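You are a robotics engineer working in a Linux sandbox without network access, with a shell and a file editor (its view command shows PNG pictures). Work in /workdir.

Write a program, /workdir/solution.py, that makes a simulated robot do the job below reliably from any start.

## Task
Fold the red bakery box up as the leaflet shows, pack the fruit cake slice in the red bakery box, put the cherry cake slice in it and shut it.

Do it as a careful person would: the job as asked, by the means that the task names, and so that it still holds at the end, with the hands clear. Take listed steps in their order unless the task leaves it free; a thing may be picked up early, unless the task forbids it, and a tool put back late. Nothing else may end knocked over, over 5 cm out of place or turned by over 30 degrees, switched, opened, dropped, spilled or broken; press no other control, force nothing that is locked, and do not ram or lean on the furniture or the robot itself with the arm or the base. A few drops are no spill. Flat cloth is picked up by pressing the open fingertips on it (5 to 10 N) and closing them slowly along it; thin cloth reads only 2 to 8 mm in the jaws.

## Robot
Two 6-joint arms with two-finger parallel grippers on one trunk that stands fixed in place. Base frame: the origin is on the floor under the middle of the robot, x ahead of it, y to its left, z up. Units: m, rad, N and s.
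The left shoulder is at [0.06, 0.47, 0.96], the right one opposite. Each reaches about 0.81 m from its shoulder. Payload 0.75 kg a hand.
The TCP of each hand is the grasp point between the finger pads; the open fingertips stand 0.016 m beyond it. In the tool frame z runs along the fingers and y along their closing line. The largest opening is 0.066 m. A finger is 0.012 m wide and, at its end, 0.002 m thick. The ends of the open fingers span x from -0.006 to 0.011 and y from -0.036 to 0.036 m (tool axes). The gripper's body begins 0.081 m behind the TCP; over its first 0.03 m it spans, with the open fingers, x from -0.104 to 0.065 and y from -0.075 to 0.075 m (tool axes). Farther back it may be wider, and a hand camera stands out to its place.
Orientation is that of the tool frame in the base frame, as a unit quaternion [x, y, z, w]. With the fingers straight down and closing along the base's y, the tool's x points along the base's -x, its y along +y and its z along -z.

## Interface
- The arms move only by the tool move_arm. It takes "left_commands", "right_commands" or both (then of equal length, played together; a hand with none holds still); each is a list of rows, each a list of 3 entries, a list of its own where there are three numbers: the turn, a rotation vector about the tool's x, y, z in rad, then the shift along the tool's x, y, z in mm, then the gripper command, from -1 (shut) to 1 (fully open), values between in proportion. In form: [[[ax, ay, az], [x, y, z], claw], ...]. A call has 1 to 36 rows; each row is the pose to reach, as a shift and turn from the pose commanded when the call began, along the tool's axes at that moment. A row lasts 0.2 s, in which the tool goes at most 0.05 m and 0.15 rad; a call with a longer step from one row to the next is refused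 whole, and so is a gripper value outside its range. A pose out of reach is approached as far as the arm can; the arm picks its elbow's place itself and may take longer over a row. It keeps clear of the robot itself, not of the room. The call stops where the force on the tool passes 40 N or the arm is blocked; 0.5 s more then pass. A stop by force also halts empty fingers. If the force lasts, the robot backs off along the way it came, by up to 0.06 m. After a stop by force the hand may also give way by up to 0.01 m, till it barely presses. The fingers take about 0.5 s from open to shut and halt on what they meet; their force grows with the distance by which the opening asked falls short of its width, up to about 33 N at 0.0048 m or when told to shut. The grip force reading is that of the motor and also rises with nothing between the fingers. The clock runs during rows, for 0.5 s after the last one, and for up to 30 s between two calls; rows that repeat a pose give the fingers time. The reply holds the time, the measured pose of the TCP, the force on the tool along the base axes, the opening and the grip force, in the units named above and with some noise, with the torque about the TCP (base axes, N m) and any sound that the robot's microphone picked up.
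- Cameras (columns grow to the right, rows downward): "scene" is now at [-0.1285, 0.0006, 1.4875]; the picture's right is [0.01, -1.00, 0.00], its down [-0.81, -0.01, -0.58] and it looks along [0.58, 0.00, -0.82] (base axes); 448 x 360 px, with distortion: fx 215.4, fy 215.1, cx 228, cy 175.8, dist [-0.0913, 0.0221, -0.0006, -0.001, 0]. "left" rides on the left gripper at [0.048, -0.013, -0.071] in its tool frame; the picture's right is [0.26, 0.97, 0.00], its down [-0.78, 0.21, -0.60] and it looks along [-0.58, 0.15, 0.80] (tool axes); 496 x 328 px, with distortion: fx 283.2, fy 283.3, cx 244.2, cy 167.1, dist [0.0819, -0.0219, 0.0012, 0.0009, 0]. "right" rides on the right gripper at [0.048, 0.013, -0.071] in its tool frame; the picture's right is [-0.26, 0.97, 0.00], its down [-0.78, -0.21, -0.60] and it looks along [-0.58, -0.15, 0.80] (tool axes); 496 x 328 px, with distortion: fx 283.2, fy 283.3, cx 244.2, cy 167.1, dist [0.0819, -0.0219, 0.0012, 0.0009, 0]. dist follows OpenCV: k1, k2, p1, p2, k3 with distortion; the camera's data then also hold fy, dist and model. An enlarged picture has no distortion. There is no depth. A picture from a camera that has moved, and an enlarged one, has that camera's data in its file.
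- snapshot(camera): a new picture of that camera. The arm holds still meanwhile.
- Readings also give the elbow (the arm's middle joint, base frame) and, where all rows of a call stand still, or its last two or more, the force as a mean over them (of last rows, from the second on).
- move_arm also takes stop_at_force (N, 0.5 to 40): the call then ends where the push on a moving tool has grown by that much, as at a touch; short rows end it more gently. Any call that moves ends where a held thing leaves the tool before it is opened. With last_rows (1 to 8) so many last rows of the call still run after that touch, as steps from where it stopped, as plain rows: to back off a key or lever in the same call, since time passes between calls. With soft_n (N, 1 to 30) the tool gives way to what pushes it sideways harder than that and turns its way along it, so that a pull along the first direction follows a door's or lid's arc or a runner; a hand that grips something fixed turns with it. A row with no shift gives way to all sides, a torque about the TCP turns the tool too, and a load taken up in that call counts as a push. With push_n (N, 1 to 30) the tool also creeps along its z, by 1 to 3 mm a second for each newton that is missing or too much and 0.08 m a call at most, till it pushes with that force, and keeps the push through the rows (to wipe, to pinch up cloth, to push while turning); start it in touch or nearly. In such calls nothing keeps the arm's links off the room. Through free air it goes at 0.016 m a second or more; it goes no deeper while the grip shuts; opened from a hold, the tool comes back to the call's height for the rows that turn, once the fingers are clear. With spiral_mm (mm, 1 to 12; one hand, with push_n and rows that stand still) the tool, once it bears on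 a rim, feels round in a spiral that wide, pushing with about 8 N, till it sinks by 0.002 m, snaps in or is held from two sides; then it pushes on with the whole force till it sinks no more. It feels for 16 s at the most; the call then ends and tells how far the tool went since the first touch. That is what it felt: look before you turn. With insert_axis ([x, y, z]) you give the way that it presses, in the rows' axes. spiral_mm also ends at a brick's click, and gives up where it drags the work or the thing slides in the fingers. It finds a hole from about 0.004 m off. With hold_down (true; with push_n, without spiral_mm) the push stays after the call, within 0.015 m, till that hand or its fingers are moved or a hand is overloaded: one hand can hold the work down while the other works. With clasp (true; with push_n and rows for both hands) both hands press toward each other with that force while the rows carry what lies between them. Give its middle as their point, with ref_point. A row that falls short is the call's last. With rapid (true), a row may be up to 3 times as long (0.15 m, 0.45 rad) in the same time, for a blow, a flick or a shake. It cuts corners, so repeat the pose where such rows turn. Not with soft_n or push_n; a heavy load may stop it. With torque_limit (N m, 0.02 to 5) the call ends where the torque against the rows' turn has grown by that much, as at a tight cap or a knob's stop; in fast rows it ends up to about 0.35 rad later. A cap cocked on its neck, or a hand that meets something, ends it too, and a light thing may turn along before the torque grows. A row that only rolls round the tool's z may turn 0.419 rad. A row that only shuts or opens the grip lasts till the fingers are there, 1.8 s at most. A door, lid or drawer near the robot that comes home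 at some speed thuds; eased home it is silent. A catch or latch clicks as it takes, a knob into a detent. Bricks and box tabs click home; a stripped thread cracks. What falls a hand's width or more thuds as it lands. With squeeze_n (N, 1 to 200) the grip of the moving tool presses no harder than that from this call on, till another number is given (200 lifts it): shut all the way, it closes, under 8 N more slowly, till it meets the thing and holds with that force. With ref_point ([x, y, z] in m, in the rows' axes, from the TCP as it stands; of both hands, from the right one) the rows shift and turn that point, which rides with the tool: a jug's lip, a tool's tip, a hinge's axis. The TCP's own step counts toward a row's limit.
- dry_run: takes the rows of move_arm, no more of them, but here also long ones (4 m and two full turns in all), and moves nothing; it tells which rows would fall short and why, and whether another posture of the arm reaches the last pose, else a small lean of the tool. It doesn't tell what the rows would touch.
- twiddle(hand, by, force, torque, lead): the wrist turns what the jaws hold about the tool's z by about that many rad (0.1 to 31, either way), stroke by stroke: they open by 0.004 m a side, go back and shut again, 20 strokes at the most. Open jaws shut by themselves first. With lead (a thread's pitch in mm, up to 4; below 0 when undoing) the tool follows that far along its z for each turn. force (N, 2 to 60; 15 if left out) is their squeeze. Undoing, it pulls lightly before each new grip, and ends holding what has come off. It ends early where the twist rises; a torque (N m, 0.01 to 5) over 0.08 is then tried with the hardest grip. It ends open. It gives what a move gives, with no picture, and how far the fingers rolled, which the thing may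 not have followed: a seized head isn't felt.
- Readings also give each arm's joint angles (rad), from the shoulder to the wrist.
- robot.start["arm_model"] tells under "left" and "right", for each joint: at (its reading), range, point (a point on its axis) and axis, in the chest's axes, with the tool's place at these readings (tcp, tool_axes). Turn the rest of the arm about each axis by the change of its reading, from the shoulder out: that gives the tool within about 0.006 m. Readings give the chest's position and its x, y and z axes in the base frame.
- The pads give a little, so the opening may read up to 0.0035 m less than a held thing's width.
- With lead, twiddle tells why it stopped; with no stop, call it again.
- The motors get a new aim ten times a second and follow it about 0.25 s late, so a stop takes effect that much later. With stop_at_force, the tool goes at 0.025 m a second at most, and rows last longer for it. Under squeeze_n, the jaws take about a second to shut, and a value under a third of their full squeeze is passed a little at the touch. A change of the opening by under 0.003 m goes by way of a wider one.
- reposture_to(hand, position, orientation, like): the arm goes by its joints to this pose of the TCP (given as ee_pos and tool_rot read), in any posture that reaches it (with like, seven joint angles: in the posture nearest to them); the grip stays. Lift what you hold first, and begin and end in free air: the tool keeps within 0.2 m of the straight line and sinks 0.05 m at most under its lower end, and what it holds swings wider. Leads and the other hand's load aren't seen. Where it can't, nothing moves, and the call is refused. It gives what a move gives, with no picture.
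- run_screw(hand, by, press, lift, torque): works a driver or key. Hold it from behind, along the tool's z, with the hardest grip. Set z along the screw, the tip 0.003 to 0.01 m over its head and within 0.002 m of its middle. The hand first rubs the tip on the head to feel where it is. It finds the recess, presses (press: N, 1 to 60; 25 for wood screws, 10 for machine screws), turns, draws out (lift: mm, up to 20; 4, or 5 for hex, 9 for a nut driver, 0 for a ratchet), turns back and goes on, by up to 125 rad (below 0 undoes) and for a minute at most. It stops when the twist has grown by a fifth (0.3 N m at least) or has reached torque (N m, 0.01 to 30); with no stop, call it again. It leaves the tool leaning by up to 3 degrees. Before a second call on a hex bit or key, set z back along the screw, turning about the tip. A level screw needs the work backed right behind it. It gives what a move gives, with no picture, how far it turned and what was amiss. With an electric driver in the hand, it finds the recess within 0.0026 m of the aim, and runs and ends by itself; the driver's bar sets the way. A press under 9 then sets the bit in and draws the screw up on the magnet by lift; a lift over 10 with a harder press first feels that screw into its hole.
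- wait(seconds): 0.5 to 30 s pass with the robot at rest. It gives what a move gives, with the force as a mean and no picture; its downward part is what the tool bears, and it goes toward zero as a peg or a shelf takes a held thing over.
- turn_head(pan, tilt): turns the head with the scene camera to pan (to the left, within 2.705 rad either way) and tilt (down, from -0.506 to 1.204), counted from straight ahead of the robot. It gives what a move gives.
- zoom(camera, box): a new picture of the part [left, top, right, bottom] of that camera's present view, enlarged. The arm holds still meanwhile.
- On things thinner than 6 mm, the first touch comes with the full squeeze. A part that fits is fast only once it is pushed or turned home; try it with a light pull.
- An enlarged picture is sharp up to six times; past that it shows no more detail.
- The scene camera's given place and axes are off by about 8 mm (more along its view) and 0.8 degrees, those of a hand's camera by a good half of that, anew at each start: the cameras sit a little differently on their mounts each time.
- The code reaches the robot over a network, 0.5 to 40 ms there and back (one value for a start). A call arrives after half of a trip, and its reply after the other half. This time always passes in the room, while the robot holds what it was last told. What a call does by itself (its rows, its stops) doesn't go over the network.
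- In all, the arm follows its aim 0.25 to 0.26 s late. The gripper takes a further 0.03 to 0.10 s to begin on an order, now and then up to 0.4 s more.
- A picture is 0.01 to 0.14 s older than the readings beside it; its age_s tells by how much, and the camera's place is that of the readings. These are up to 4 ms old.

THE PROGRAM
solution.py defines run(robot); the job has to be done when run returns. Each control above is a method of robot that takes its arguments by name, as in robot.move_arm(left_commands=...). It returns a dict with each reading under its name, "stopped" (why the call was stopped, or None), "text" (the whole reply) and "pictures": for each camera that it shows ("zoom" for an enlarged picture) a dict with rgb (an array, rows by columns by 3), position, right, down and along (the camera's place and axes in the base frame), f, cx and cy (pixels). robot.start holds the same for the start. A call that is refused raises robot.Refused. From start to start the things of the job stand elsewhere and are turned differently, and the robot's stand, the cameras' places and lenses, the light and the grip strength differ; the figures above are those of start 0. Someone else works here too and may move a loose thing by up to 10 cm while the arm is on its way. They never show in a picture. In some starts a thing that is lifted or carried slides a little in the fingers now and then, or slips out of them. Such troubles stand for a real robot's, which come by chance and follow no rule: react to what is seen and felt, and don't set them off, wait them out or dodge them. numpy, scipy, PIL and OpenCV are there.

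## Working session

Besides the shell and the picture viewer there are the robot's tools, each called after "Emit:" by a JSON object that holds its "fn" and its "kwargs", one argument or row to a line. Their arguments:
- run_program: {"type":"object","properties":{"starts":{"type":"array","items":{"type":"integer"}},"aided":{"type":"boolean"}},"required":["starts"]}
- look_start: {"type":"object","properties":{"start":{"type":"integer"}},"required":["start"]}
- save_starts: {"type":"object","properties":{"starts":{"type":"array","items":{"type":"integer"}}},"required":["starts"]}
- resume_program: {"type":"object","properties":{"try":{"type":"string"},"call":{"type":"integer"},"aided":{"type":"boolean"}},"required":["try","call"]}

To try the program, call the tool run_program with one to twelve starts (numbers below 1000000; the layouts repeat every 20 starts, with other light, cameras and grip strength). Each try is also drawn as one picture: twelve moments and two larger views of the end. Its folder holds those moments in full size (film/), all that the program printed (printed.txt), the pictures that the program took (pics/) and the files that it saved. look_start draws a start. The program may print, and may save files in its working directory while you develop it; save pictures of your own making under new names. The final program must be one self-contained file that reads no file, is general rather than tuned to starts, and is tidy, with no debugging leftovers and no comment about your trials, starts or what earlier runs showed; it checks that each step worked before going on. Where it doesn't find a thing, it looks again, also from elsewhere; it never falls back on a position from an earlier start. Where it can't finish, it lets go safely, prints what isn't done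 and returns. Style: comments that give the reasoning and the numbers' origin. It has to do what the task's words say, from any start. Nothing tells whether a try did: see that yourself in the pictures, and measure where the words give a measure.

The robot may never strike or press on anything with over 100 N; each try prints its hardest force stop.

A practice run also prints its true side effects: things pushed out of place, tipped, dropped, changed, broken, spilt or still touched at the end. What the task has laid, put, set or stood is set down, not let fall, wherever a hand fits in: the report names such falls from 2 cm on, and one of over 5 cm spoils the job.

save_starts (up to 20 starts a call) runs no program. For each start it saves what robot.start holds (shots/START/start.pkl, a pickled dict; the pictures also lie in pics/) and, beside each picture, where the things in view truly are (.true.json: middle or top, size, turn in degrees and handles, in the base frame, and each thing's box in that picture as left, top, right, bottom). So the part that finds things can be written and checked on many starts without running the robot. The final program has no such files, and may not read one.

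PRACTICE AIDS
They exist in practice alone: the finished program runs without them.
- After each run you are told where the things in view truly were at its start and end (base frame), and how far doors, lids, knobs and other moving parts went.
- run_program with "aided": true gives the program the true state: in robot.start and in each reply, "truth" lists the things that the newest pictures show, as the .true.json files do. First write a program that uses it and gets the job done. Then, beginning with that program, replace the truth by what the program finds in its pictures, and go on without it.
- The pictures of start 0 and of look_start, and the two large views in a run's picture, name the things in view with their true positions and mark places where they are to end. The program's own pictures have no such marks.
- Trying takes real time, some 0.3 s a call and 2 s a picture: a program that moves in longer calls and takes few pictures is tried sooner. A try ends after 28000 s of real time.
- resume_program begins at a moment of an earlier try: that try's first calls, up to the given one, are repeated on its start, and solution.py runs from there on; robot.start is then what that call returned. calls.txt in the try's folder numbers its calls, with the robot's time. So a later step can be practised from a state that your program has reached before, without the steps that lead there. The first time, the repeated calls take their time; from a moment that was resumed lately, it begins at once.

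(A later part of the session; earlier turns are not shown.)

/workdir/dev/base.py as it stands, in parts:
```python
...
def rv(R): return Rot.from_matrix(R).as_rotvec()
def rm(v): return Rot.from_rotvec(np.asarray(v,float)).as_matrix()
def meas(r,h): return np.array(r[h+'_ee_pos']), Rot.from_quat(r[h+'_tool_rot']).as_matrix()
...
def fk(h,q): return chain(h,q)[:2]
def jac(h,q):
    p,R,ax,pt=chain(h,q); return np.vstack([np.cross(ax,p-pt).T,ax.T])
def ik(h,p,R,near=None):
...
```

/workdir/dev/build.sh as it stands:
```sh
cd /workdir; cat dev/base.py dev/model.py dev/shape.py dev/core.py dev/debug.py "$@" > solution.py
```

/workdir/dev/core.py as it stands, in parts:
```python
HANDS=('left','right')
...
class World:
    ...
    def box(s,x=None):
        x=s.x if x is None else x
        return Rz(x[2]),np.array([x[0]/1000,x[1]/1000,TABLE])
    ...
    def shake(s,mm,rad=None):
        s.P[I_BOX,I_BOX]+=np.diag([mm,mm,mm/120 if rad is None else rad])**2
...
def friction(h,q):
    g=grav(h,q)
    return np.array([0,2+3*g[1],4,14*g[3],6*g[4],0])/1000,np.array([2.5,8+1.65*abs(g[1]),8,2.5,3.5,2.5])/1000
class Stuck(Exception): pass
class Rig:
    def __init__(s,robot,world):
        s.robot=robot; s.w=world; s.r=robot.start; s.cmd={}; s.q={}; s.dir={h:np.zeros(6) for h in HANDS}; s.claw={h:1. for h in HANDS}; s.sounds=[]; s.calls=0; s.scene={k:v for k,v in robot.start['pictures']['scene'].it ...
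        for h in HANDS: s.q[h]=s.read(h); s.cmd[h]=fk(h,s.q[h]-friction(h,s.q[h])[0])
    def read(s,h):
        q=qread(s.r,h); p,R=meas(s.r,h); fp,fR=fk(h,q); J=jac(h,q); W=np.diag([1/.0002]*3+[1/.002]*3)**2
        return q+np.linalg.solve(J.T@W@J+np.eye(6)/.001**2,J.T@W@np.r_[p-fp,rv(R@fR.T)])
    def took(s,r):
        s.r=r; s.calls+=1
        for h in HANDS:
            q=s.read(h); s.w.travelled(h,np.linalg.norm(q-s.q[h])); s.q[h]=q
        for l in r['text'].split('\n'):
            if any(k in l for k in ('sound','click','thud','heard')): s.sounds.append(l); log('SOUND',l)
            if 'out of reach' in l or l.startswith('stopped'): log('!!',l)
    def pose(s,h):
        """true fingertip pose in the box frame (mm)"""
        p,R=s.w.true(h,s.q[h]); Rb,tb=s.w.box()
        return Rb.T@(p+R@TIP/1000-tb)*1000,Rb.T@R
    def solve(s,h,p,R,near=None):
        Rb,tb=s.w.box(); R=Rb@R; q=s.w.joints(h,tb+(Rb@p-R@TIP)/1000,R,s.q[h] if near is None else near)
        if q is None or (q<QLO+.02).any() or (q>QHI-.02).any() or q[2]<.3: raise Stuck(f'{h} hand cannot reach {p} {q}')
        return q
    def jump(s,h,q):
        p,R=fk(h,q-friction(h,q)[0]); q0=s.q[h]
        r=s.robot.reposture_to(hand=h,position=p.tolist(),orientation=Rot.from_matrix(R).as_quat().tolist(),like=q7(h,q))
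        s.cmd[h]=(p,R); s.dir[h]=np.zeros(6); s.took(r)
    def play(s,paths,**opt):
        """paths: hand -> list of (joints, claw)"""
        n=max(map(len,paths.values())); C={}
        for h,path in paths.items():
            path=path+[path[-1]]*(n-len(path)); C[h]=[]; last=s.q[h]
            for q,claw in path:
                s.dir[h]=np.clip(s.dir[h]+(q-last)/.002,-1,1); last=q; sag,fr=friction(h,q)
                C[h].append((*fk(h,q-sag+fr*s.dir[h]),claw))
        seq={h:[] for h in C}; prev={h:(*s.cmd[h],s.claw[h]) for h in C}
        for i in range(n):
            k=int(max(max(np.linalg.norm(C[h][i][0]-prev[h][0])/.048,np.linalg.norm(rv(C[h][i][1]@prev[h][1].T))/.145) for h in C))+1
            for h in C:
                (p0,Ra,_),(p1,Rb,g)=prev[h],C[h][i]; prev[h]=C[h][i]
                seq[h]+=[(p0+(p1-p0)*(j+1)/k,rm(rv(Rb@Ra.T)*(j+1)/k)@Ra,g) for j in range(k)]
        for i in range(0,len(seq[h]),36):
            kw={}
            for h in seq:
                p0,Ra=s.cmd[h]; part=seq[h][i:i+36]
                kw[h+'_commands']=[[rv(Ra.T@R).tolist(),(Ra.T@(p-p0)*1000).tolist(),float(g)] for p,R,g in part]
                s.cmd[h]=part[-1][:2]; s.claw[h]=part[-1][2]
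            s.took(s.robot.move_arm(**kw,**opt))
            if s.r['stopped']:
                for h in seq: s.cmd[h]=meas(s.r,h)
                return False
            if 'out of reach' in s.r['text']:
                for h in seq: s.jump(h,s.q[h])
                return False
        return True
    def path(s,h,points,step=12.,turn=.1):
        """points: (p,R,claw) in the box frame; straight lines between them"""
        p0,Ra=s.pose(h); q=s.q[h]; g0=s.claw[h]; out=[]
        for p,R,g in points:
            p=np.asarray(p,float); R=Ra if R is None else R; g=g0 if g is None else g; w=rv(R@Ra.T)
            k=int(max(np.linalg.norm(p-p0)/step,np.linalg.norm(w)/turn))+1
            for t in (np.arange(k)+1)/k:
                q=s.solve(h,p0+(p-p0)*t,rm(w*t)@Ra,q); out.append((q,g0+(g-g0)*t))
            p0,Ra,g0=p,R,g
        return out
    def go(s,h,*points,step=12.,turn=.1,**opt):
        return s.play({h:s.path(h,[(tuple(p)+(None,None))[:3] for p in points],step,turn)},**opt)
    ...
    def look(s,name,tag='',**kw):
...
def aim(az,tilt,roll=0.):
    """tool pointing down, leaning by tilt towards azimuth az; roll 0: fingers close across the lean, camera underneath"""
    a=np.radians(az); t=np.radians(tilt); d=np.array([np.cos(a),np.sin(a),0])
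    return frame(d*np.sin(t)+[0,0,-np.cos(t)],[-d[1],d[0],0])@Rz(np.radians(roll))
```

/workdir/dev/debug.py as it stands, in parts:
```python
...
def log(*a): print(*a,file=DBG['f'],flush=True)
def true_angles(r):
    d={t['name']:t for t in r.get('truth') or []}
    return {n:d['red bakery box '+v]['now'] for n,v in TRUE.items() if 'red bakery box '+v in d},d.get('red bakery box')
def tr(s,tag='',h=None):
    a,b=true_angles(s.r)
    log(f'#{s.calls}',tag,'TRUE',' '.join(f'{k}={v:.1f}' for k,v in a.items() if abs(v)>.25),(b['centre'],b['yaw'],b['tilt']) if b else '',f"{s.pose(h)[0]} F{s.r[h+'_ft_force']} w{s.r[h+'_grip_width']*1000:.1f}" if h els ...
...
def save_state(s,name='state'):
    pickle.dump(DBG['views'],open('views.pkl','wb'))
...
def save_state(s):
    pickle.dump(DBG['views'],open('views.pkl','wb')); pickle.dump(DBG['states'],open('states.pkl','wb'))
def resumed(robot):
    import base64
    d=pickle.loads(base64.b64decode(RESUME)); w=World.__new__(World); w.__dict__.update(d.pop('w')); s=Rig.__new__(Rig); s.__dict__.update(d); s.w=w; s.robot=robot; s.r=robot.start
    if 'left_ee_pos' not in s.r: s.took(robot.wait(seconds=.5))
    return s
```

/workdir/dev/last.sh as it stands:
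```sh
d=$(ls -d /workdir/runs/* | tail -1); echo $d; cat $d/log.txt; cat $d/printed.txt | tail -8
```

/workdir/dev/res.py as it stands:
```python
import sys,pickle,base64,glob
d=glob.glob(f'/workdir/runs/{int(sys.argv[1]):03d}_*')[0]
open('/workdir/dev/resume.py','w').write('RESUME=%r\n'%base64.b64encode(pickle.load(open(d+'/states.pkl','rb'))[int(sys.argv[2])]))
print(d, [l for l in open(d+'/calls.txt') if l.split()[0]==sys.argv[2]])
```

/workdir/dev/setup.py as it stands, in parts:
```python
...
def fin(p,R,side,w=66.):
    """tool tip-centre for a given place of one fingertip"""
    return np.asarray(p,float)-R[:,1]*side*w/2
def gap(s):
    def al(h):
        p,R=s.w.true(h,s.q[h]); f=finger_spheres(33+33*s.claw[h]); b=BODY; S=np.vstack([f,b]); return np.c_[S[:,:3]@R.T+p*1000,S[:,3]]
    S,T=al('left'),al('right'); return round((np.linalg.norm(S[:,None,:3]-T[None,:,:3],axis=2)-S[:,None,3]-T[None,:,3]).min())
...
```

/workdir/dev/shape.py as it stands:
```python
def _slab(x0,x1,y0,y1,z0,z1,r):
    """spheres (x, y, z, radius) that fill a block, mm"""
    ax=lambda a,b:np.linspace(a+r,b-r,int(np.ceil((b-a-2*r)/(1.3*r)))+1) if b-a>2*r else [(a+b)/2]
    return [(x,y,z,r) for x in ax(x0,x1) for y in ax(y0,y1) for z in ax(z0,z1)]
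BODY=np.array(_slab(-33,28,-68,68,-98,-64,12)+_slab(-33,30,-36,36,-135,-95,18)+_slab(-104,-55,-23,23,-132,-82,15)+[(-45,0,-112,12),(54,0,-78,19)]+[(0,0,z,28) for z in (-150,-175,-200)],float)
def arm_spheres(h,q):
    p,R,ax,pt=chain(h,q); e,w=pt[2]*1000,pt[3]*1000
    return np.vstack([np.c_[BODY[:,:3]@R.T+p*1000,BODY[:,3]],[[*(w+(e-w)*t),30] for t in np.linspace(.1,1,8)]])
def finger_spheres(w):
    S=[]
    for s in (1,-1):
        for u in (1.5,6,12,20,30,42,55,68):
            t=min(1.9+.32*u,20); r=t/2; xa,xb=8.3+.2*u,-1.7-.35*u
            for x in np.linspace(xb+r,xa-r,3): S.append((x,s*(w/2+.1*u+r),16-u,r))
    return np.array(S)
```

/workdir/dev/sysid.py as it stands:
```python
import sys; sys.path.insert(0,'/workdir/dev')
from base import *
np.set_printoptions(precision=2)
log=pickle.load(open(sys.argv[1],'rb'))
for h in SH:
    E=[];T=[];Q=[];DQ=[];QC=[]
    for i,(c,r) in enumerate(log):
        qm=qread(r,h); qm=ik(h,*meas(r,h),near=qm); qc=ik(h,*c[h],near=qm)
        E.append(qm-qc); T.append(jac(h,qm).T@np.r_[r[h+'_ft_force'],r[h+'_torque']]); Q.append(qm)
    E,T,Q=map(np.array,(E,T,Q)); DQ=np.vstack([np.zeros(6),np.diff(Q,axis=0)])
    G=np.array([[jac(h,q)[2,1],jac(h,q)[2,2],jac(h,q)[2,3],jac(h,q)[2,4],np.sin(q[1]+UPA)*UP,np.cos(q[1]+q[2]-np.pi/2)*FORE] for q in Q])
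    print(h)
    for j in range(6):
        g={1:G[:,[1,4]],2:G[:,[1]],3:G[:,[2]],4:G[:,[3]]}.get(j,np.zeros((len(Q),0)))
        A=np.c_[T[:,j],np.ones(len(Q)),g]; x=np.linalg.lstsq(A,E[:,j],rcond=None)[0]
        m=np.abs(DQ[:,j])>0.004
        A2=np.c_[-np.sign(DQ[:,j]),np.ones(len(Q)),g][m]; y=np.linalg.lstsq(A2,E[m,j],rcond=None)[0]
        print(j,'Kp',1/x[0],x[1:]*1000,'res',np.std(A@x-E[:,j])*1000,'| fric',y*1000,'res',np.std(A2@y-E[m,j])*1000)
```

```bash
cd /workdir; for r in 005_start10 006_start4; do python dev/sysid.py runs/$r/log.pkl; done
```

```text
left
0 Kp 482.6010764674114 [0.46] res 3.1723436017494384 | fric [3.32 0.49] res 1.8426176272436345
1 Kp 204.69869502913008 [ 30.66  28.07 -25.35] res 13.302914148494564 | fric [18.56 22.4  54.8  84.19] res 7.9159350273731235
2 Kp 476.9709085731202 [ -2.08 -31.27] res 3.861243250743787 | fric [  7.16  -5.53 -45.37] res 4.488687773928773
3 Kp -261.04930836381203 [ -0.78 -75.18] res 5.277269543445632 | fric [  2.55  -0.78 -57.73] res 5.233191904032769
4 Kp -755.1596031150522 [-1.35 -0.39] res 5.389584759987954 | fric [ 3.41 -1.16 -2.23] res 4.659168207669362
5 Kp -35.81091843760484 [-0.2] res 6.32404468678213 | fric [2.77 0.47] res 6.338530139245937
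right
0 Kp 967.4198959592852 [0.85] res 2.7121345320395838 | fric [2.37 0.95] res 1.8631749851003097
1 Kp 3661.406213700868 [ 46.05  84.25 -25.78] res 14.498150829402434 | fric [ 17.05   8.75 -18.52  36.68] res 5.751594863695579
2 Kp 557.8450164355706 [ 4.94 -5.38] res 4.251801030638439 | fric [7.73 7.83 5.81] res 4.102491939797779
3 Kp -3140.1956186963203 [ -0.12 -52.76] res 4.4978128527496315 | fric [  2.42  -0.12 -46.36] res 5.054975060174144
4 Kp -1925.9810980947054 [ -0.21 -32.41] res 4.879594318485876 | fric [  3.9   -0.41 -21.61] res 3.975501667425922
5 Kp 734.7594358884477 [0.82] res 5.639470890382467 | fric [3.38 0.9 ] res 5.270740214630884Traceback (most recent call last):
  File "/workdir/dev/sysid.py", line 7, in <module>
    for i,(c,r) in enumerate(log):
          ^^^^^
ValueError: too many values to unpack (expected 2)
```

```bash
cd /workdir; python dev/res.py 13 5; cat > dev/e2.py <<'E'
def run(robot):
    s=resumed(robot); D=[]; rng=np.random.default_rng(0); h='left'
    s.go('right',([0,-300,150],None),step=40)
    for p,R in (([-180,180,0],aim(-60,20,0)),([-170,250,0],aim(-90,10,80))):
        p=np.array(p,float); s.go(h,(p+[0,0,100],R,-1),step=40); s.go(h,(p+[0,0,10],R,-1),step=25)
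        for k in range(16):
            s.go(h,(p+[rng.uniform(-14,14),rng.uniform(-14,14),rng.uniform(-12,-4)],R@rm(rng.normal(0,.02,3)),-1),step=10); r=robot.wait(seconds=.5)
            D.append((s.cmd[h],s.q[h],r[h+'_ft_force'],r[h+'_torque'],s.pose(h)[0]))
        s.go(h,(p+[0,0,100],R,-1),step=40)
    pickle.dump(D,open('D.pkl','wb'))
E
sh dev/build.sh dev/setup.py dev/resume.py dev/e2.py
```

```text
/workdir/runs/013_start4 ['5 3.3 s zoom\n']
```

Emit:
{"fn": "resume_program", "kwargs": {
  "try": "013_start4",
  "call": 5
}}

```text
start 4: the program crashed; ended at 36 s after 32 calls; force stops 5, the hardest at 60 N; side effects: none; picture: runs/019_start4/film.png
truly, at the start (base frame, m): red bakery box middle [0.422, -0.005, 0.741], turned -5.0 degrees; fruit cake slice middle [0.386, -0.314, 0.76], turned -114.0 degrees; red bakery box inside top [0.422, -0.003, 0.743], turned -5.0 degrees; cherry cake slice middle [0.466, -0.356, 0.76], turned -121.0 degrees; serving board middle [0.426, -0.335, 0.745], turned -117.0 degrees; red bakery box left back ear middle [0.329, 0.103, 0.741], turned to 0.0 degrees (shut 90.0, open 0.0); red bakery box left side middle [0.32, 0.004, 0.741], turned to -0.0 degrees (shut 90.0, open 0.0); red bakery box inner wall middle [0.408, -0.161, 0.741], turned to 0.0 degrees (shut 90.0, open 0.0); red bakery box back wall middle [0.431, 0.094, 0.741], turned to -0.0 degrees (shut 90.0, open 0.0); red bakery box wall top middle [0.411, -0.133, 0.741], turned to -0.0 degrees (shut 90.0, open 0.0); red bakery box left lid wing middle [0.349, 0.2, 0.741], turned to 0.0 degrees (shut 90.0, open 0.0); red bakery box left front ear middle [0.312, -0.096, 0.741], turned to -0.0 degrees (shut 90.0, open 0.0);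 red bakery box front wall middle [0.413, -0.104, 0.741], turned to -0.0 degrees (shut 90.0, open 0.0); red bakery box lid middle [0.439, 0.189, 0.741], turned to 0.0 degrees (shut 90.0, open 0.0); red bakery box right front ear middle [0.515, -0.114, 0.741], turned to -0.0 degrees (shut 90.0, open 0.0); red bakery box right back ear middle [0.533, 0.085, 0.741], turned to 0.0 degrees (shut 90.0, open 0.0)
truly, at the end (base frame, m): red bakery box middle [0.422, -0.005, 0.741], turned -5.0 degrees; fruit cake slice middle [0.386, -0.314, 0.76], turned -114.0 degrees; red bakery box inside top [0.422, -0.003, 0.743], turned -5.0 degrees; cherry cake slice middle [0.466, -0.356, 0.76], turned -121.0 degrees; red bakery box left lid wing middle [0.349, 0.2, 0.741], turned to 0.0 degrees (shut 90.0, open 0.0); red bakery box left back ear middle [0.329, 0.103, 0.741], turned to 0.0 degrees (shut 90.0, open 0.0); serving board middle [0.426, -0.335, 0.745], turned -117.0 degrees; red bakery box lid middle [0.439, 0.189, 0.741], turned to 0.0 degrees (shut 90.0, open 0.0); red bakery box back wall middle [0.431, 0.094, 0.741], turned to -0.0 degrees (shut 90.0, open 0.0); red bakery box left side middle [0.32, 0.004, 0.741], turned to -0.0 degrees (shut 90.0, open 0.0); red bakery box lid flap middle [0.447, 0.278, 0.741], turned to 0.0 degrees (shut 90.0, open 0.0); red bakery box inner wall middle [0.408, -0.161, 0.741], turned to 0.0 degrees (shut 90.0, open 0.0); red bakery box wall top middle [0.411, -0.133, 0.741], turned to -0.0 degrees (shut 90.0, open 0.0); red bakery box front wall middle [0.413, -0.104, 0.741], turned to -0.0 degrees (shut 90.0, open 0.0); red bakery box right lid wing middle [0.531, 0.184, 0.741], turned to 0.0 degrees (shut 90.0, open 0.0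); red bakery box left front ear middle [0.312, -0.096, 0.741], turned to -0.0 degrees (shut 90.0, open 0.0)
truly, parts that move: red bakery box left back ear turns from 90 (shut) to 0 (open) degrees: 0 at the start, 0 to 0 on the way, 0 at the end; red bakery box left side turns from 90 (shut) to 0 (open) degrees: -0 at the start, -0 to -0 on the way, -0 at the end; red bakery box inner wall turns from 90 (shut) to 0 (open) degrees: 0 at the start, 0 to 0 on the way, 0 at the end; red bakery box back wall turns from 90 (shut) to 0 (open) degrees: -0 at the start, -0 to -0 on the way, -0 at the end; red bakery box wall top turns from 90 (shut) to 0 (open) degrees: -0 at the start, -0 to -0 on the way, -0 at the end; red bakery box left lid wing turns from 90 (shut) to 0 (open) degrees: 0 at the start, 0 to 0 on the way, 0 at the end; red bakery box left front ear turns from 90 (shut) to 0 (open) degrees: -0 at the start, -0 to -0 on the way, -0 at the end; red bakery box front wall turns from 90 (shut) to 0 (open) degrees: -0 at the start, -0 to -0 on the way, -0 at the end
Traceback (most recent call last):
  File "solution.py", line 431, in run
    s.go(h,(p+[rng.uniform(-14,14),rng.uniform(-14,14),rng.uniform(-12,-4)],R@rm(rng.normal(0,.02,3)),-1),step=10); r=robot.wait(seconds=.5)
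    ~~~~^^^^^^^^^^^^^^^^^^^^^^^^^^^^^^^^^^^^^^^^^^^^^^^^^^^^^^^^^^^^^^^^^^^^^^^^^^^^^^^^^^^^^^^^^^^^^^^^^^^^^^^^^^
  File "solution.py", line 349, in go
    return s.play({h:s.path(h,[(tuple(p)+(None,None))[:3] for p in points],step,turn)},**opt)
                     ~~~~~~^^^^^^^^^^^^^^^^^^^^^^^^^^^^^^^^^^^^^^^^^^^^^^^^^^^^^^^^^^
  File "solution.py", line 345, in path
    q=s.solve(h,p0+(p-p0)*t,rm(w*t)@Ra,q); out.append((q,g0+(g-g0)*t))
  File "solution.py", line 304, in solve
    if q is None or (q<QLO+.02).any() or (q>QHI-.02).any() or q[2]<.3: raise Stuck(f'{h} hand cannot reach {p} {q}')
                                                                       ^^^^^^^^^^^^^^^^^^^^^^^^^^^^^^^^^^^^^^^^^^^^^
<run_path>.Stuck: left hand cannot reach [-188.4  192.4   -9.1] None
```

```bash
sh /workdir/dev/last.sh; cd /workdir; d=$(ls -d runs/* | tail -1); cat > /tmp/a.py <<'E'
import sys; sys.path.insert(0,'/workdir/dev')
from base import *
np.set_printoptions(precision=2)
D=pickle.load(open(sys.argv[1],'rb')); h='left'
E=np.array([q-ik(h,*c,near=q) for c,q,F,T,p in D]); T=np.array([jac(h,q).T@np.r_[F,T] for c,q,F,T,p in D])
for j in range(6):
    n=len(D)//2; A=np.c_[E[:,j],np.arange(len(D))<n,np.arange(len(D))>=n]; x=np.linalg.lstsq(A,T[:,j],rcond=None)[0]; print(j,x,np.std(A@x-T[:,j]),np.std(T[:,j]))
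for d in D[:16]: print(d[4],d[2])
E
python /tmp/a.py $d/D.pkl
```

```text
/workdir/runs/019_start4
!! left hand out of reach, approached as far as the arm can: row 4 (row 4: the arm would meet the robot's body; short by 0.003 m and 0.0 rad)
!! left hand out of reach, approached as far as the arm can: row 3 (row 3: the arm would meet the robot's body; short by 0.008 m and 0.0 rad)
!! stopped in row 3 (left hand): the force on the tool passed its limit at 49 N (the readings are from after the stop); the commanded pose is now the measured one
!! left hand out of reach, approached as far as the arm can: row 2 (row 2: the arm would meet the robot's body; short by 0.014 m and 0.017 rad)
!! stopped in row 2 (left hand): the force on the tool passed its limit at 46 N (the readings are from after the stop); the commanded pose is now the measured one
!! left hand out of reach, approached as far as the arm can: row 2 (row 2: the arm would meet the robot's body; short by 0.01 m and 0.017 rad)
!! left hand out of reach, approached as far as the arm can: row 1 (row 1: the arm would meet the robot's body; short by 0.003 m and 0.0 rad)
!! stopped in row 2 (left hand): the force on the tool passed its limit at 60 N (the readings are from after the stop); the commanded pose is now the measured one
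!! left hand out of reach, approached as far as the arm can: row 2 (row 2: the arm would meet the robot's body; short by 0.003 m and 0.0 rad)
!! stopped in row 2 (left hand): the force on the tool passed its limit at 60 N (the readings are from after the stop); the commanded pose is now the measured one
!! left hand out of reach, approached as far as the arm can: row 2 (row 2: the arm would meet the robot's body; short by 0.015 m and 0.035 rad)
!! left hand out of reach, approached as far as the arm can: row 1 (row 1: the arm would meet the robot's body; short by 0.005 m and 0.017 rad)
!! left hand out of reach, approached as far as the arm can: row 2 (row 2: the arm would meet the robot's body; short by 0.005 m and 0.017 rad)
!! stopped in row 3 (left hand): the force on the tool passed its limit at 40 N (the readings are from after the stop); the commanded pose is now the measured one
    return s.play({h:s.path(h,[(tuple(p)+(None,None))[:3] for p in points],step,turn)},**opt)
                     ~~~~~~^^^^^^^^^^^^^^^^^^^^^^^^^^^^^^^^^^^^^^^^^^^^^^^^^^^^^^^^^^
  File "solution.py", line 345, in path
    q=s.solve(h,p0+(p-p0)*t,rm(w*t)@Ra,q); out.append((q,g0+(g-g0)*t))
  File "solution.py", line 304, in solve
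    if q is None or (q<QLO+.02).any() or (q>QHI-.02).any() or q[2]<.3: raise Stuck(f'{h} hand cannot reach {p} {q}')
                                                                       ^^^^^^^^^^^^^^^^^^^^^^^^^^^^^^^^^^^^^^^^^^^^^
<run_path>.Stuck: left hand cannot reach [-188.4  192.4   -9.1] NoneTraceback (most recent call last):
  File "/tmp/a.py", line 4, in <module>
    D=pickle.load(open(sys.argv[1],'rb')); h='left'
                  ~~~~^^^^^^^^^^^^^^^^^^
FileNotFoundError: [Errno 2] No such file or directory: 'runs/019_start4/D.pkl'
```

```bash
cd /workdir; sed -i 's/(\[-180,180,0\],aim(-60,20,0)),(\[-170,250,0\],aim(-90,10,80))/([-20,350,0],aim(-20,10,0)),([60,350,0],aim(-20,10,80))/; s/rng.uniform(-12,-4)/rng.uniform(-8,-3)/; s/uniform(-14,14)/uniform(-10,10)/g' dev/e2.py; sh dev/build.sh dev/setup.py dev/resume.py dev/e2.py
```

```text
(no output)
```

Emit:
{"fn": "resume_program", "kwargs": {
  "try": "013_start4",
  "call": 5
}}

```text
start 4: the program ran to its end; ended at 79 s after 71 calls; force stops 1, the hardest at 40 N; side effects: none; picture: runs/020_start4/film.png
truly, at the start (base frame, m): red bakery box middle [0.422, -0.005, 0.741], turned -5.0 degrees; fruit cake slice middle [0.386, -0.314, 0.76], turned -114.0 degrees; red bakery box inside top [0.422, -0.003, 0.743], turned -5.0 degrees; cherry cake slice middle [0.466, -0.356, 0.76], turned -121.0 degrees; serving board middle [0.426, -0.335, 0.745], turned -117.0 degrees; red bakery box left back ear middle [0.329, 0.103, 0.741], turned to 0.0 degrees (shut 90.0, open 0.0); red bakery box left side middle [0.32, 0.004, 0.741], turned to -0.0 degrees (shut 90.0, open 0.0); red bakery box inner wall middle [0.408, -0.161, 0.741], turned to 0.0 degrees (shut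 90.0, open 0.0); red bakery box back wall middle [0.431, 0.094, 0.741], turned to -0.0 degrees (shut 90.0, open 0.0); red bakery box wall top middle [0.411, -0.133, 0.741], turned to -0.0 degrees (shut 90.0, open 0.0); red bakery box left lid wing middle [0.349, 0.2, 0.741], turned to 0.0 degrees (shut 90.0, open 0.0); red bakery box left front ear middle [0.312, -0.096, 0.741], turned to -0.0 degrees (shut 90.0, open 0.0); red bakery box front wall middle [0.413, -0.104, 0.741], turned to -0.0 degrees (shut 90.0, open 0.0); red bakery box lid middle [0.439, 0.189, 0.741], turned to 0.0 degrees (shut 90.0, open 0.0); red bakery box right front ear middle [0.515, -0.114, 0.741], turned to -0.0 degrees (shut 90.0, open 0.0); red bakery box right back ear middle [0.533, 0.085, 0.741], turned to 0.0 degrees (shut 90.0, open 0.0)
truly, at the end (base frame, m): red bakery box middle [0.422, -0.005, 0.741], turned -5.0 degrees; fruit cake slice middle [0.386, -0.314, 0.76], turned -114.0 degrees; red bakery box inside top [0.422, -0.003, 0.743], turned -5.0 degrees; cherry cake slice middle [0.466, -0.356, 0.76], turned -121.0 degrees; red bakery box lid flap middle [0.447, 0.278, 0.741], turned to 0.0 degrees (shut 90.0, open 0.0); serving board middle [0.426, -0.335, 0.745], turned -117.0 degrees; red bakery box right lid wing middle [0.531, 0.184, 0.741], turned to 0.0 degrees (shut 90.0, open 0.0); red bakery box lid middle [0.439, 0.189, 0.741], turned to 0.0 degrees (shut 90.0, open 0.0); red bakery box inner wall middle [0.408, -0.161, 0.741], turned to 0.0 degrees (shut 90.0, open 0.0); red bakery box wall top middle [0.411, -0.133, 0.741], turned to -0.0 degrees (shut 90.0, open 0.0); red bakery box left lid wing middle [0.349, 0.2, 0.741], turned to 0.0 degrees (shut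 90.0, open 0.0); red bakery box front wall middle [0.413, -0.104, 0.741], turned to -0.0 degrees (shut 90.0, open 0.0); red bakery box left front ear middle [0.312, -0.096, 0.741], turned to -0.0 degrees (shut 90.0, open 0.0); red bakery box right back ear middle [0.533, 0.085, 0.741], turned to 0.0 degrees (shut 90.0, open 0.0); red bakery box right front ear middle [0.515, -0.114, 0.741], turned to -0.0 degrees (shut 90.0, open 0.0); red bakery box back wall middle [0.431, 0.094, 0.741], turned to -0.0 degrees (shut 90.0, open 0.0)
truly, parts that move: red bakery box left back ear turns from 90 (shut) to 0 (open) degrees: 0 at the start, 0 to 0 on the way, 0 at the end; red bakery box left side turns from 90 (shut) to 0 (open) degrees: -0 at the start, -0 to -0 on the way, -0 at the end; red bakery box inner wall turns from 90 (shut) to 0 (open) degrees: 0 at the start, 0 to 0 on the way, 0 at the end; red bakery box back wall turns from 90 (shut) to 0 (open) degrees: -0 at the start, -0 to -0 on the way, -0 at the end; red bakery box wall top turns from 90 (shut) to 0 (open) degrees: -0 at the start, -0 to -0 on the way, -0 at the end; red bakery box left lid wing turns from 90 (shut) to 0 (open) degrees: 0 at the start, 0 to 0 on the way, 0 at the end; red bakery box left front ear turns from 90 (shut) to 0 (open) degrees: -0 at the start, -0 to -0 on the way, -0 at the end; red bakery box front wall turns from 90 (shut) to 0 (open) degrees: -0 at the start, -0 to -0 on the way, -0 at the end
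```

```bash
sh /workdir/dev/last.sh; cd /workdir; d=$(ls -d runs/* | tail -1); python /tmp/a.py $d/D.pkl
```

```text
/workdir/runs/020_start4
!! stopped in row 2 (left hand): the force on the tool passed its limit at 40 N (the readings are from after the stop); the commanded pose is now the measured one
0 [123.88   0.34   0.37] 0.3156955627989314 0.7847360733933879
1 [51.75 -0.49 -1.34] 1.916576508719997 2.1142593739379842
2 [384.76   0.37   0.01] 1.01329960424964 4.27695601901797
3 [11.84 -0.07 -0.04] 0.19580066172461882 0.21496104455230106
4 [-66.14   0.52  -0.43] 1.8826324046762537 2.0110685216714117
5 [-5.47 -0.03  0.  ] 0.07244922221750384 0.08503958248957617
[-18.07 348.8    0.14] [-2.6, 1.1, 0.1]
[-16.33 350.18  -0.5 ] [3.7, -3.7, 11.0]
[ -7.78 338.53   1.87] [-10.3, 4.3, 3.5]
[-12.17 341.01   0.12] [14.4, -9.4, 3.7]
[-14.43 346.22   0.3 ] [-10.2, 5.8, 2.6]
[-12.39 344.75  -0.31] [-16.4, 3.0, 9.3]
[-14.52 355.51   2.02] [13.1, -5.1, -7.5]
[-13.5  345.12  -0.21] [-12.2, 5.6, 6.4]
[-22.92 354.     1.38] [11.9, -5.4, -8.1]
[-18.54 341.11   0.19] [-6.2, 2.3, 6.5]
[-16.86 340.42  -0.04] [-14.2, 4.9, 9.5]
[-19.15 352.55   0.28] [12.1, -6.5, -3.3]
[-16.93 356.95  -0.12] [-12.2, 3.1, 3.8]
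[ -6.69 348.44   2.14] [-10.7, 2.1, 6.2]
[-17.64 352.21   2.41] [10.7, -2.3, -7.0]
[ -7.08 355.82  -0.13] [-14.4, 3.2, 8.6]
```

```bash
cd /workdir; python - <<'E'
s=open('dev/core.py').read()
s=s.replace("class Stuck(Exception): pass","STIFF=np.array([125,450,400,30,100,30.])\nclass Stuck(Exception): pass")
s=s.replace("s.sounds=[];","s.sounds=[]; s.load={h:np.zeros(3) for h in HANDS};")
s=s.replace("""            for q,claw in path:
                s.dir[h]=np.clip(s.dir[h]+(q-last)/.002,-1,1); last=q; sag,fr=friction(h,q)
                C[h].append((*fk(h,q-sag+fr*s.dir[h]),claw))""","""            for q,claw,F in path:
                q=q+jac(h,q)[:3].T@(s.w.box()[0]@F)/STIFF; s.load[h]=F
                s.dir[h]=np.clip(s.dir[h]+(q-last)/.002,-1,1); last=q; sag,fr=friction(h,q)
                C[h].append((*fk(h,q-sag+fr*s.dir[h]),claw))
            s.aimq[h]=last""")
s=s.replace("C[h]=[]; last=s.q[h]","C[h]=[]; last=s.aimq.get(h,s.q[h])")
s=s.replace("s.cmd[h]=(p,R); s.dir[h]=np.zeros(6); s.took(r)","s.cmd[h]=(p,R); s.dir[h]=np.zeros(6); s.took(r); s.aimq[h]=q; s.goal.pop(h,None); s.load[h]=np.zeros(3)")
s=s.replace("s.sounds=[];","s.sounds=[]; s.aimq={}; s.goal={};",1)
s=s.replace("""        p0,Ra=s.pose(h); q=s.q[h]; g0=s.claw[h]; out=[]
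        for p,R,g in points:
            p=np.asarray(p,float); R=Ra if R is None else R; g=g0 if g is None else g; w=rv(R@Ra.T)
            k=int(max(np.linalg.norm(p-p0)/step,np.linalg.norm(w)/turn))+1
            for t in (np.arange(k)+1)/k:
                q=s.solve(h,p0+(p-p0)*t,rm(w*t)@Ra,q); out.append((q,g0+(g-g0)*t))
            p0,Ra,g0=p,R,g
        return out""","""        p0,Ra=s.goal.get(h) or s.pose(h); q=s.q[h]; g0=s.claw[h]; F0=s.load[h]; out=[]
        for p,R,g,F in points:
            p=np.asarray(p,float); R=Ra if R is None else R; g=g0 if g is None else g; w=rv(R@Ra.T); F=np.zeros(3) if F is None else np.array(F,float)
            k=int(max(np.linalg.norm(p-p0)/step,np.linalg.norm(w)/turn,np.linalg.norm(F-F0)/6))+1
            for t in (np.arange(k)+1)/k:
                q=s.solve(h,p0+(p-p0)*t,rm(w*t)@Ra,q); out.append((q,g0+(g-g0)*t,F0+(F-F0)*t))
            p0,Ra,g0,F0=p,R,g,F
        s.goal[h]=(p0,Ra)
        return out""")
s=s.replace("(tuple(p)+(None,None))[:3]","(tuple(p)+(None,)*3)[:4]")
s=s.replace("for h in seq: s.cmd[h]=meas(s.r,h)\n","for h in seq: s.cmd[h]=meas(s.r,h); s.goal.pop(h,None); s.aimq.pop(h,None); s.load[h]=np.zeros(3)\n")
open('dev/core.py','w').write(s)
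s=open('dev/debug.py').read()
s=s.replace("s=Rig.__new__(Rig); s.__dict__.update(d)","s=Rig.__new__(Rig); s.aimq={}; s.goal={}; s.load={h:np.zeros(3) for h in HANDS}; s.__dict__.update(d)")
open('dev/debug.py','w').write(s)
E
python dev/res.py 13 9
cat > dev/e1.py <<'E'
def run(robot):
    s=resumed(robot); h='left'
    try:
        H=aim(100,30); s.go('right',([20,0,20],H,-1)); s.go('right',([20,0,7],H,-1),([20,0,7],H,-1,[0,0,-22]),step=4); tr(s,'hold','right')
        for tilt,N,step in ((5,9,2),(5,9,10),(20,9,2),(20,9,10)):
            L=aim(0,tilt,90); sd=-np.sign(L[0,1]); log('variant',tilt,N,step)
            def to(x,z,F=None,**k): s.go('left',(fin([x,0,z],L,sd),L,1,F),**k); tr(s,f'{x:.0f},{z:.0f} tip {s.pose("left")[0]+s.pose("left")[1][:,1]*sd*33} F {s.r["left_ft_force"]}')
            to(-134,30,step=25); to(-133,8,step=12); s.w.shake(3); s.look('left')
            to(-131,1,[0,0,-3],step=3); to(-128,1,[2,0,-3],step=3); to(-128,1,[N,0,-2])
            for z in ((3,5,8,12) if step==2 else (14,)): to(-128,z,[N,0,0],step=step)
            if true_angles(s.r)[0].get('sideL',0)>8: break
    finally: save_state(s)
E
sh dev/build.sh dev/setup.py dev/resume.py dev/e1.py
```

```text
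/workdir/runs/013_start4 ['9 8.3 s move_arm\n']
```

Emit:
{"fn": "resume_program", "kwargs": {
  "try": "013_start4",
  "call": 9,
  "aided": true
}}

```text
start 4: the program ran to its end; ended at 28 s after 19 calls; force stops 0; side effects: sb box is still touched; sb box left side is still touched; picture: runs/021_start4/film.png
truly, at the start (base frame, m): red bakery box middle [0.422, -0.005, 0.741], turned -5.0 degrees; fruit cake slice middle [0.386, -0.314, 0.76], turned -114.0 degrees; red bakery box inside top [0.422, -0.003, 0.743], turned -5.0 degrees; cherry cake slice middle [0.466, -0.356, 0.76], turned -121.0 degrees; serving board middle [0.426, -0.335, 0.745], turned -117.0 degrees; red bakery box left back ear middle [0.329, 0.103, 0.741], turned to 0.0 degrees (shut 90.0, open 0.0); red bakery box left side middle [0.32, 0.004, 0.741], turned to -0.0 degrees (shut 90.0, open 0.0); red bakery box inner wall middle [0.408, -0.161, 0.741], turned to 0.0 degrees (shut 90.0, open 0.0); red bakery box back wall middle [0.431, 0.094, 0.741], turned to -0.0 degrees (shut 90.0, open 0.0); red bakery box wall top middle [0.411, -0.133, 0.741], turned to -0.0 degrees (shut 90.0, open 0.0); red bakery box left lid wing middle [0.349, 0.2, 0.741], turned to 0.0 degrees (shut 90.0, open 0.0); red bakery box left front ear middle [0.312, -0.096, 0.741], turned to -0.0 degrees (shut 90.0, open 0.0); red bakery box front wall middle [0.413, -0.104, 0.741], turned to -0.0 degrees (shut 90.0, open 0.0); red bakery box lid middle [0.439, 0.189, 0.741], turned to 0.0 degrees (shut 90.0, open 0.0); red bakery box right front ear middle [0.515, -0.114, 0.741], turned to -0.0 degrees (shut 90.0, open 0.0); red bakery box right back ear middle [0.533,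 0.085, 0.741], turned to 0.0 degrees (shut 90.0, open 0.0)
truly, at the end (base frame, m): red bakery box middle [0.427, -0.009, 0.741], turned -6.0 degrees; fruit cake slice middle [0.386, -0.314, 0.76], turned -114.0 degrees; red bakery box inside top [0.427, -0.007, 0.743], turned -6.0 degrees; cherry cake slice middle [0.466, -0.356, 0.76], turned -121.0 degrees; red bakery box left side middle [0.326, 0.002, 0.746], turned to 9.4 degrees (shut 90.0, open 0.0); red bakery box right side middle [0.529, -0.019, 0.742], turned to 0.2 degrees (shut 90.0, open 0.0); red bakery box left front ear middle [0.316, -0.098, 0.746], turned to 0.1 degrees (shut 90.0, open 0.0); red bakery box front wall middle [0.417, -0.108, 0.741], turned to 0.0 degrees (shut 90.0, open 0.0); red bakery box left back ear middle [0.336, 0.101, 0.746], turned to 0.0 degrees (shut 90.0, open 0.0); red bakery box back wall middle [0.437, 0.091, 0.741], turned to 0.0 degrees (shut 90.0, open 0.0); red bakery box wall top middle [0.414, -0.137, 0.742], turned to -0.0 degrees (shut 90.0, open 0.0); red bakery box right front ear middle [0.518, -0.119, 0.742], turned to 0.1 degrees (shut 90.0, open 0.0); red bakery box right back ear middle [0.539, 0.08, 0.742], turned to 0.0 degrees (shut 90.0, open 0.0); red bakery box inner wall middle [0.411, -0.165, 0.742], turned to -0.0 degrees (shut 90.0, open 0.0); red bakery box lid middle [0.447, 0.185, 0.742], turned to -0.0 degrees (shut 90.0, open 0.0); red bakery box left lid wing middle [0.357, 0.197, 0.742], turned to -0.0 degrees (shut 90.0, open 0.0)
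truly, parts that move: red bakery box left back ear turns from 90 (shut) to 0 (open) degrees: 0 at the start, 0 to 0 on the way, 0 at the end; red bakery box left side turns from 90 (shut) to 0 (open) degrees: -0 at the start, -0 to 9.4 on the way, 9.4 at the end; red bakery box inner wall turns from 90 (shut) to 0 (open) degrees: 0 at the start, 0 to 0 on the way, -0 at the end; red bakery box back wall turns from 90 (shut) to 0 (open) degrees: -0 at the start, -0 to -0 on the way, 0 at the end; red bakery box wall top turns from 90 (shut) to 0 (open) degrees: -0 at the start, -0 to -0 on the way, -0 at the end; red bakery box left lid wing turns from 90 (shut) to 0 (open) degrees: 0 at the start, 0 to 0 on the way, -0 at the end; red bakery box left front ear turns from 90 (shut) to 0 (open) degrees: -0 at the start, -0 to 0.1 on the way, 0.1 at the end; red bakery box front wall turns from 90 (shut) to 0 (open) degrees: -0 at the start, -0 to -0 on the way, 0 at the end
```

```bash
sh /workdir/dev/last.sh
```

```text
/workdir/runs/021_start4
#11 hold TRUE  ([0.422, -0.005, 0.741], -5.0, 0) [19.2 -0.3  6.8] F[7.4, 8.7, 16.5] w0.3
variant 5 9 2
#12 -134,30 tip [-134.4    1.6   30.6] F [-9.3, 16.3, 3.2] TRUE  ([0.422, -0.005, 0.741], -5.0, 0) 
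#13 -133,8 tip [-134.2    0.3    8.7] F [-8.5, 15.7, 4.9] TRUE  ([0.422, -0.005, 0.741], -5.0, 0) 
#14 v1 left  (103, 104, 1.0) box [420.7  -6.7] -4.7  ([0.422, -0.005, 0.741], -5.0, 0)
#15 -131,1 tip [-132.2    1.2    1.6] F [-9.1, 18.5, 9.7] TRUE  ([0.422, -0.005, 0.741], -5.0, 0) 
#16 -128,1 tip [-128.1    0.9    1.4] F [-12.9, 18.0, 6.3] TRUE  ([0.422, -0.005, 0.741], -5.0, 0) 
#17 -128,1 tip [-123.7    1.6    1.7] F [-12.2, 2.6, -2.6] TRUE  ([0.425, -0.007, 0.741], -5.0, 0) 
#18 -128,3 tip [-122.9    1.6    2.8] F [-10.5, 1.9, -8.6] TRUE sideL=1.1 ([0.426, -0.007, 0.741], -6.0, 0) 
#19 -128,5 tip [-122.7    1.6    3.4] F [-6.7, -7.4, -9.7] TRUE sideL=1.7 ([0.426, -0.007, 0.741], -6.0, 0) 
#20 -128,8 tip [-122.5    1.6    6. ] F [-7.6, -4.1, -10.4] TRUE sideL=4.7 ([0.426, -0.007, 0.741], -6.0, 0) 
#21 -128,12 tip [-122.2    2.6   10.4] F [-3.4, -3.6, -9.5] TRUE sideL=5.0 ([0.426, -0.008, 0.741], -6.0, 0) 
variant 5 9 10
#22 -134,30 tip [-133.5   -0.1   29.7] F [9.1, -18.7, -6.7] TRUE  ([0.426, -0.008, 0.741], -6.0, 0) 
#23 -133,8 tip [-135.6    2.1    6. ] F [-4.1, 7.6, 4.9] TRUE  ([0.426, -0.008, 0.741], -6.0, 0) 
#24 v2 left  (99, 99, 1.6) box [424.4  -8. ] -5.4  ([0.426, -0.008, 0.741], -6.0, 0)
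#25 -131,1 tip [-133.     0.6    2.2] F [-7.5, 12.8, 9.4] TRUE  ([0.426, -0.008, 0.741], -6.0, 0) 
#26 -128,1 tip [-129.4    0.1    2.5] F [-12.4, 17.6, 3.8] TRUE  ([0.426, -0.008, 0.741], -6.0, 0) 
#27 -128,1 tip [-125.7    0.6    2.4] F [-12.8, 4.4, -2.7] TRUE  ([0.427, -0.008, 0.741], -6.0, 0) 
#28 -128,14 tip [-124.6    0.6   11. ] F [-6.5, -8.9, -10.3] TRUE sideL=9.4 ([0.427, -0.009, 0.741], -6.0, 0) 
```

```bash
cd /workdir; python dev/res.py 21 28; cat > dev/e1.py <<'E'
def run(robot):
    s=resumed(robot)
    try:
        L=aim(0,5,90); sd=-np.sign(L[0,1])
        s.w.x[:2]+=[2.5,-1]
        def to(x,z,F=None,L=L,**k): s.go('left',(fin([x,0,z],L,sd),L,1,F),**k); tr(s,f'{x:.0f},{z:.0f} gap {gap(s)} tip {s.pose("left")[0]+s.pose("left")[1][:,1]*sd*33} F {s.r["left_ft_force"]} R {s.r["right_ft_force"]} z {[t["centre"][2] for t in s.r["truth"] if t["name"][-9:] in ("left side","back wall")]}')
        def edge(a,r=51.3): a=np.radians(a); return np.array([-76.5-r*np.cos(a),1.5+r*np.sin(a)])
        for a,N in ((22,9),(35,7),(50,5),(65,2)):
            e=edge(a); to(e[0],e[1]-2,[N,0,0],step=10)
        to(-112,44,step=4)
        to(-125,40,step=4)
        to(-135,30,step=4)
    finally: save_state(s)
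E
sh dev/build.sh dev/setup.py dev/resume.py dev/e1.py
```

```text
/workdir/runs/021_start4 ['28 27.6 s move_arm\n']
```

Emit:
{"fn": "resume_program", "kwargs": {
  "try": "021_start4",
  "call": 28,
  "aided": true
}}

```text
start 4: the program ran to its end; ended at 36 s after 7 calls; force stops 0; side effects: sb box is still touched; picture: runs/022_start4/film.png
truly, at the start (base frame, m): red bakery box middle [0.422, -0.005, 0.741], turned -5.0 degrees; fruit cake slice middle [0.386, -0.314, 0.76], turned -114.0 degrees; red bakery box inside top [0.422, -0.003, 0.743], turned -5.0 degrees; cherry cake slice middle [0.466, -0.356, 0.76], turned -121.0 degrees; serving board middle [0.426, -0.335, 0.745], turned -117.0 degrees; red bakery box left back ear middle [0.329, 0.103, 0.741], turned to 0.0 degrees (shut 90.0, open 0.0); red bakery box left side middle [0.32, 0.004, 0.741], turned to -0.0 degrees (shut 90.0, open 0.0); red bakery box inner wall middle [0.408, -0.161, 0.741], turned to 0.0 degrees (shut 90.0, open 0.0); red bakery box back wall middle [0.431, 0.094, 0.741], turned to -0.0 degrees (shut 90.0, open 0.0); red bakery box wall top middle [0.411, -0.133, 0.741], turned to -0.0 degrees (shut 90.0, open 0.0); red bakery box left lid wing middle [0.349, 0.2, 0.741], turned to 0.0 degrees (shut 90.0, open 0.0); red bakery box left front ear middle [0.312, -0.096, 0.741], turned to -0.0 degrees (shut 90.0, open 0.0); red bakery box front wall middle [0.413, -0.104, 0.741], turned to -0.0 degrees (shut 90.0, open 0.0); red bakery box lid middle [0.439, 0.189, 0.741], turned to 0.0 degrees (shut 90.0, open 0.0); red bakery box right front ear middle [0.515, -0.114, 0.741], turned to -0.0 degrees (shut 90.0, open 0.0); red bakery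 box right back ear middle [0.533, 0.085, 0.741], turned to 0.0 degrees (shut 90.0, open 0.0)
truly, at the end (base frame, m): red bakery box middle [0.428, -0.01, 0.741], turned -6.0 degrees; fruit cake slice middle [0.386, -0.314, 0.76], turned -114.0 degrees; red bakery box inside top [0.428, -0.008, 0.743], turned -6.0 degrees; cherry cake slice middle [0.466, -0.356, 0.76], turned -121.0 degrees; red bakery box left side middle [0.326, 0.001, 0.741], turned to 0.0 degrees (shut 90.0, open 0.0); red bakery box right side middle [0.529, -0.021, 0.742], turned to 0.2 degrees (shut 90.0, open 0.0); red bakery box front wall middle [0.417, -0.109, 0.742], turned to 0.0 degrees (shut 90.0, open 0.0); red bakery box back wall middle [0.438, 0.089, 0.741], turned to 0.0 degrees (shut 90.0, open 0.0); red bakery box left front ear middle [0.316, -0.099, 0.742], turned to 0.0 degrees (shut 90.0, open 0.0); red bakery box left back ear middle [0.337, 0.1, 0.742], turned to 0.0 degrees (shut 90.0, open 0.0); red bakery box wall top middle [0.414, -0.138, 0.742], turned to -0.0 degrees (shut 90.0, open 0.0); red bakery box right front ear middle [0.519, -0.12, 0.742], turned to 0.1 degrees (shut 90.0, open 0.0); red bakery box right back ear middle [0.539, 0.078, 0.742], turned to 0.1 degrees (shut 90.0, open 0.0); red bakery box inner wall middle [0.411, -0.166, 0.742], turned to -0.0 degrees (shut 90.0, open 0.0); red bakery box lid middle [0.448, 0.183, 0.742], turned to -0.0 degrees (shut 90.0, open 0.0); red bakery box left lid wing middle [0.358, 0.196, 0.742], turned to -0.0 degrees (shut 90.0, open 0.0)
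truly, parts that move: red bakery box left back ear turns from 90 (shut) to 0 (open) degrees: 0 at the start, 0 to 0 on the way, 0 at the end; red bakery box left side turns from 90 (shut) to 0 (open) degrees: -0 at the start, -0 to 9.9 on the way, 0 at the end; red bakery box inner wall turns from 90 (shut) to 0 (open) degrees: 0 at the start, 0 to 0 on the way, -0 at the end; red bakery box back wall turns from 90 (shut) to 0 (open) degrees: -0 at the start, -0 to 0.1 on the way, 0 at the end; red bakery box wall top turns from 90 (shut) to 0 (open) degrees: -0 at the start, -0 to -0 on the way, -0 at the end; red bakery box left lid wing turns from 90 (shut) to 0 (open) degrees: 0 at the start, 0 to 0 on the way, -0 at the end; red bakery box left front ear turns from 90 (shut) to 0 (open) degrees: -0 at the start, -0 to -0 on the way, 0 at the end; red bakery box front wall turns from 90 (shut) to 0 (open) degrees: -0 at the start, -0 to -0 on the way, 0 at the end
```

```bash
sh /workdir/dev/last.sh
```

```text
/workdir/runs/022_start4
#29 -124,19 gap 3 tip [-101.1   10.2   20.1] F [-10.3, 18.8, 2.4] R [8.4, 5.7, 16.6] z [0.741, 0.741] TRUE  ([0.428, -0.009, 0.741], -6.0, 0) 
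#30 -119,29 gap 1 tip [-101.     9.5   28.3] F [-0.7, 0.8, -11.7] R [6.4, 5.2, 17.8] z [0.741, 0.742] TRUE  ([0.428, -0.009, 0.741], -6.0, 0) 
#31 -109,39 gap 2 tip [-104.    10.1   32. ] F [-19.4, 28.0, -7.8] R [7.1, 3.1, 18.7] z [0.742, 0.741] TRUE  ([0.428, -0.009, 0.741], -6.0, 0) 
#32 -98,46 gap -1 tip [-101.2    6.4   32.6] F [-19.8, 27.9, -4.8] R [7.7, 2.7, 18.6] z [0.742, 0.741] TRUE  ([0.428, -0.01, 0.741], -6.0, 0) 
#33 -112,44 gap 1 tip [-112.3   -0.5   44.8] F [12.2, -19.5, -4.6] R [5.8, 3.7, 17.3] z [0.741, 0.741] TRUE  ([0.428, -0.01, 0.741], -6.0, 0) 
#34 -125,40 gap 6 tip [-125.3    0.3   40.6] F [12.6, -20.1, -4.6] R [5.7, 3.7, 17.8] z [0.741, 0.741] TRUE  ([0.428, -0.01, 0.741], -6.0, 0) 
#35 -135,30 gap 9 tip [-134.4    0.5   31.2] F [12.0, -20.9, -5.9] R [6.0, 3.3, 19.0] z [0.741, 0.741] TRUE  ([0.428, -0.01, 0.741], -6.0, 0) 
```

```bash
cd /workdir; python dev/res.py 13 9; cat > dev/e1.py <<'E'
def run(robot):
    s=resumed(robot); h='left'
    try:
        H=aim(100,35); s.go('right',([40,-30,7],H,-1,[-3,0,-24]),step=4); tr(s,'hold','right')
        def edge(a,r=51.3): a=np.radians(a); return np.array([-76.5-r*np.cos(a),1.5+r*np.sin(a)])
        L=aim(0,5,90); sd=-np.sign(L[0,1])
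        def P(x,z,F=None,L=L): return (fin([x,10,z],L,sd),L,1,F)
        def go(*p,**k): s.go(h,*p,**k); tr(s,f'gap {gap(s)} tip {s.pose("left")[0]+s.pose("left")[1][:,1]*sd*33} F {s.r["left_ft_force"]} z {[t["centre"][2] for t in s.r["truth"] if t["name"][-9:] in ("left side","back wall")]}')
        go(P(-134,30),step=25); go(P(-133,8)); s.w.shake(3); s.look('left')
        go(P(-131,1,[0,0,-3]),P(-128,1,[2,0,-3]),step=3)
        # gentle lift and release
        go(P(-128,1,[7,0,-2])); go(P(-128,7,[7,0,0]),step=6); go(P(-128,4,[5,0,0]),step=1); go(P(-131,4),step=1)
        s.w.shake(3); s.look('left')
        go(P(-131,1,[0,0,-3]),P(-128,1,[2,0,-3]),step=3); go(P(-128,1,[10,0,-2]))
        go(*[P(*(edge(a)-[0,.5]),[10*np.cos(np.radians(a*.7)),0,-10*np.sin(np.radians(a*.7))]) for a in (12,24,36,48)],step=14)
        go(P(*edge(62),[3,0,0]))
        go(P(-112,44),step=4); go(P(-125,40),step=4); go(P(-135,30),step=4)
    finally: save_state(s)
E
sh dev/build.sh dev/setup.py dev/resume.py dev/e1.py
```

```text
/workdir/runs/013_start4 ['9 8.3 s move_arm\n']
```

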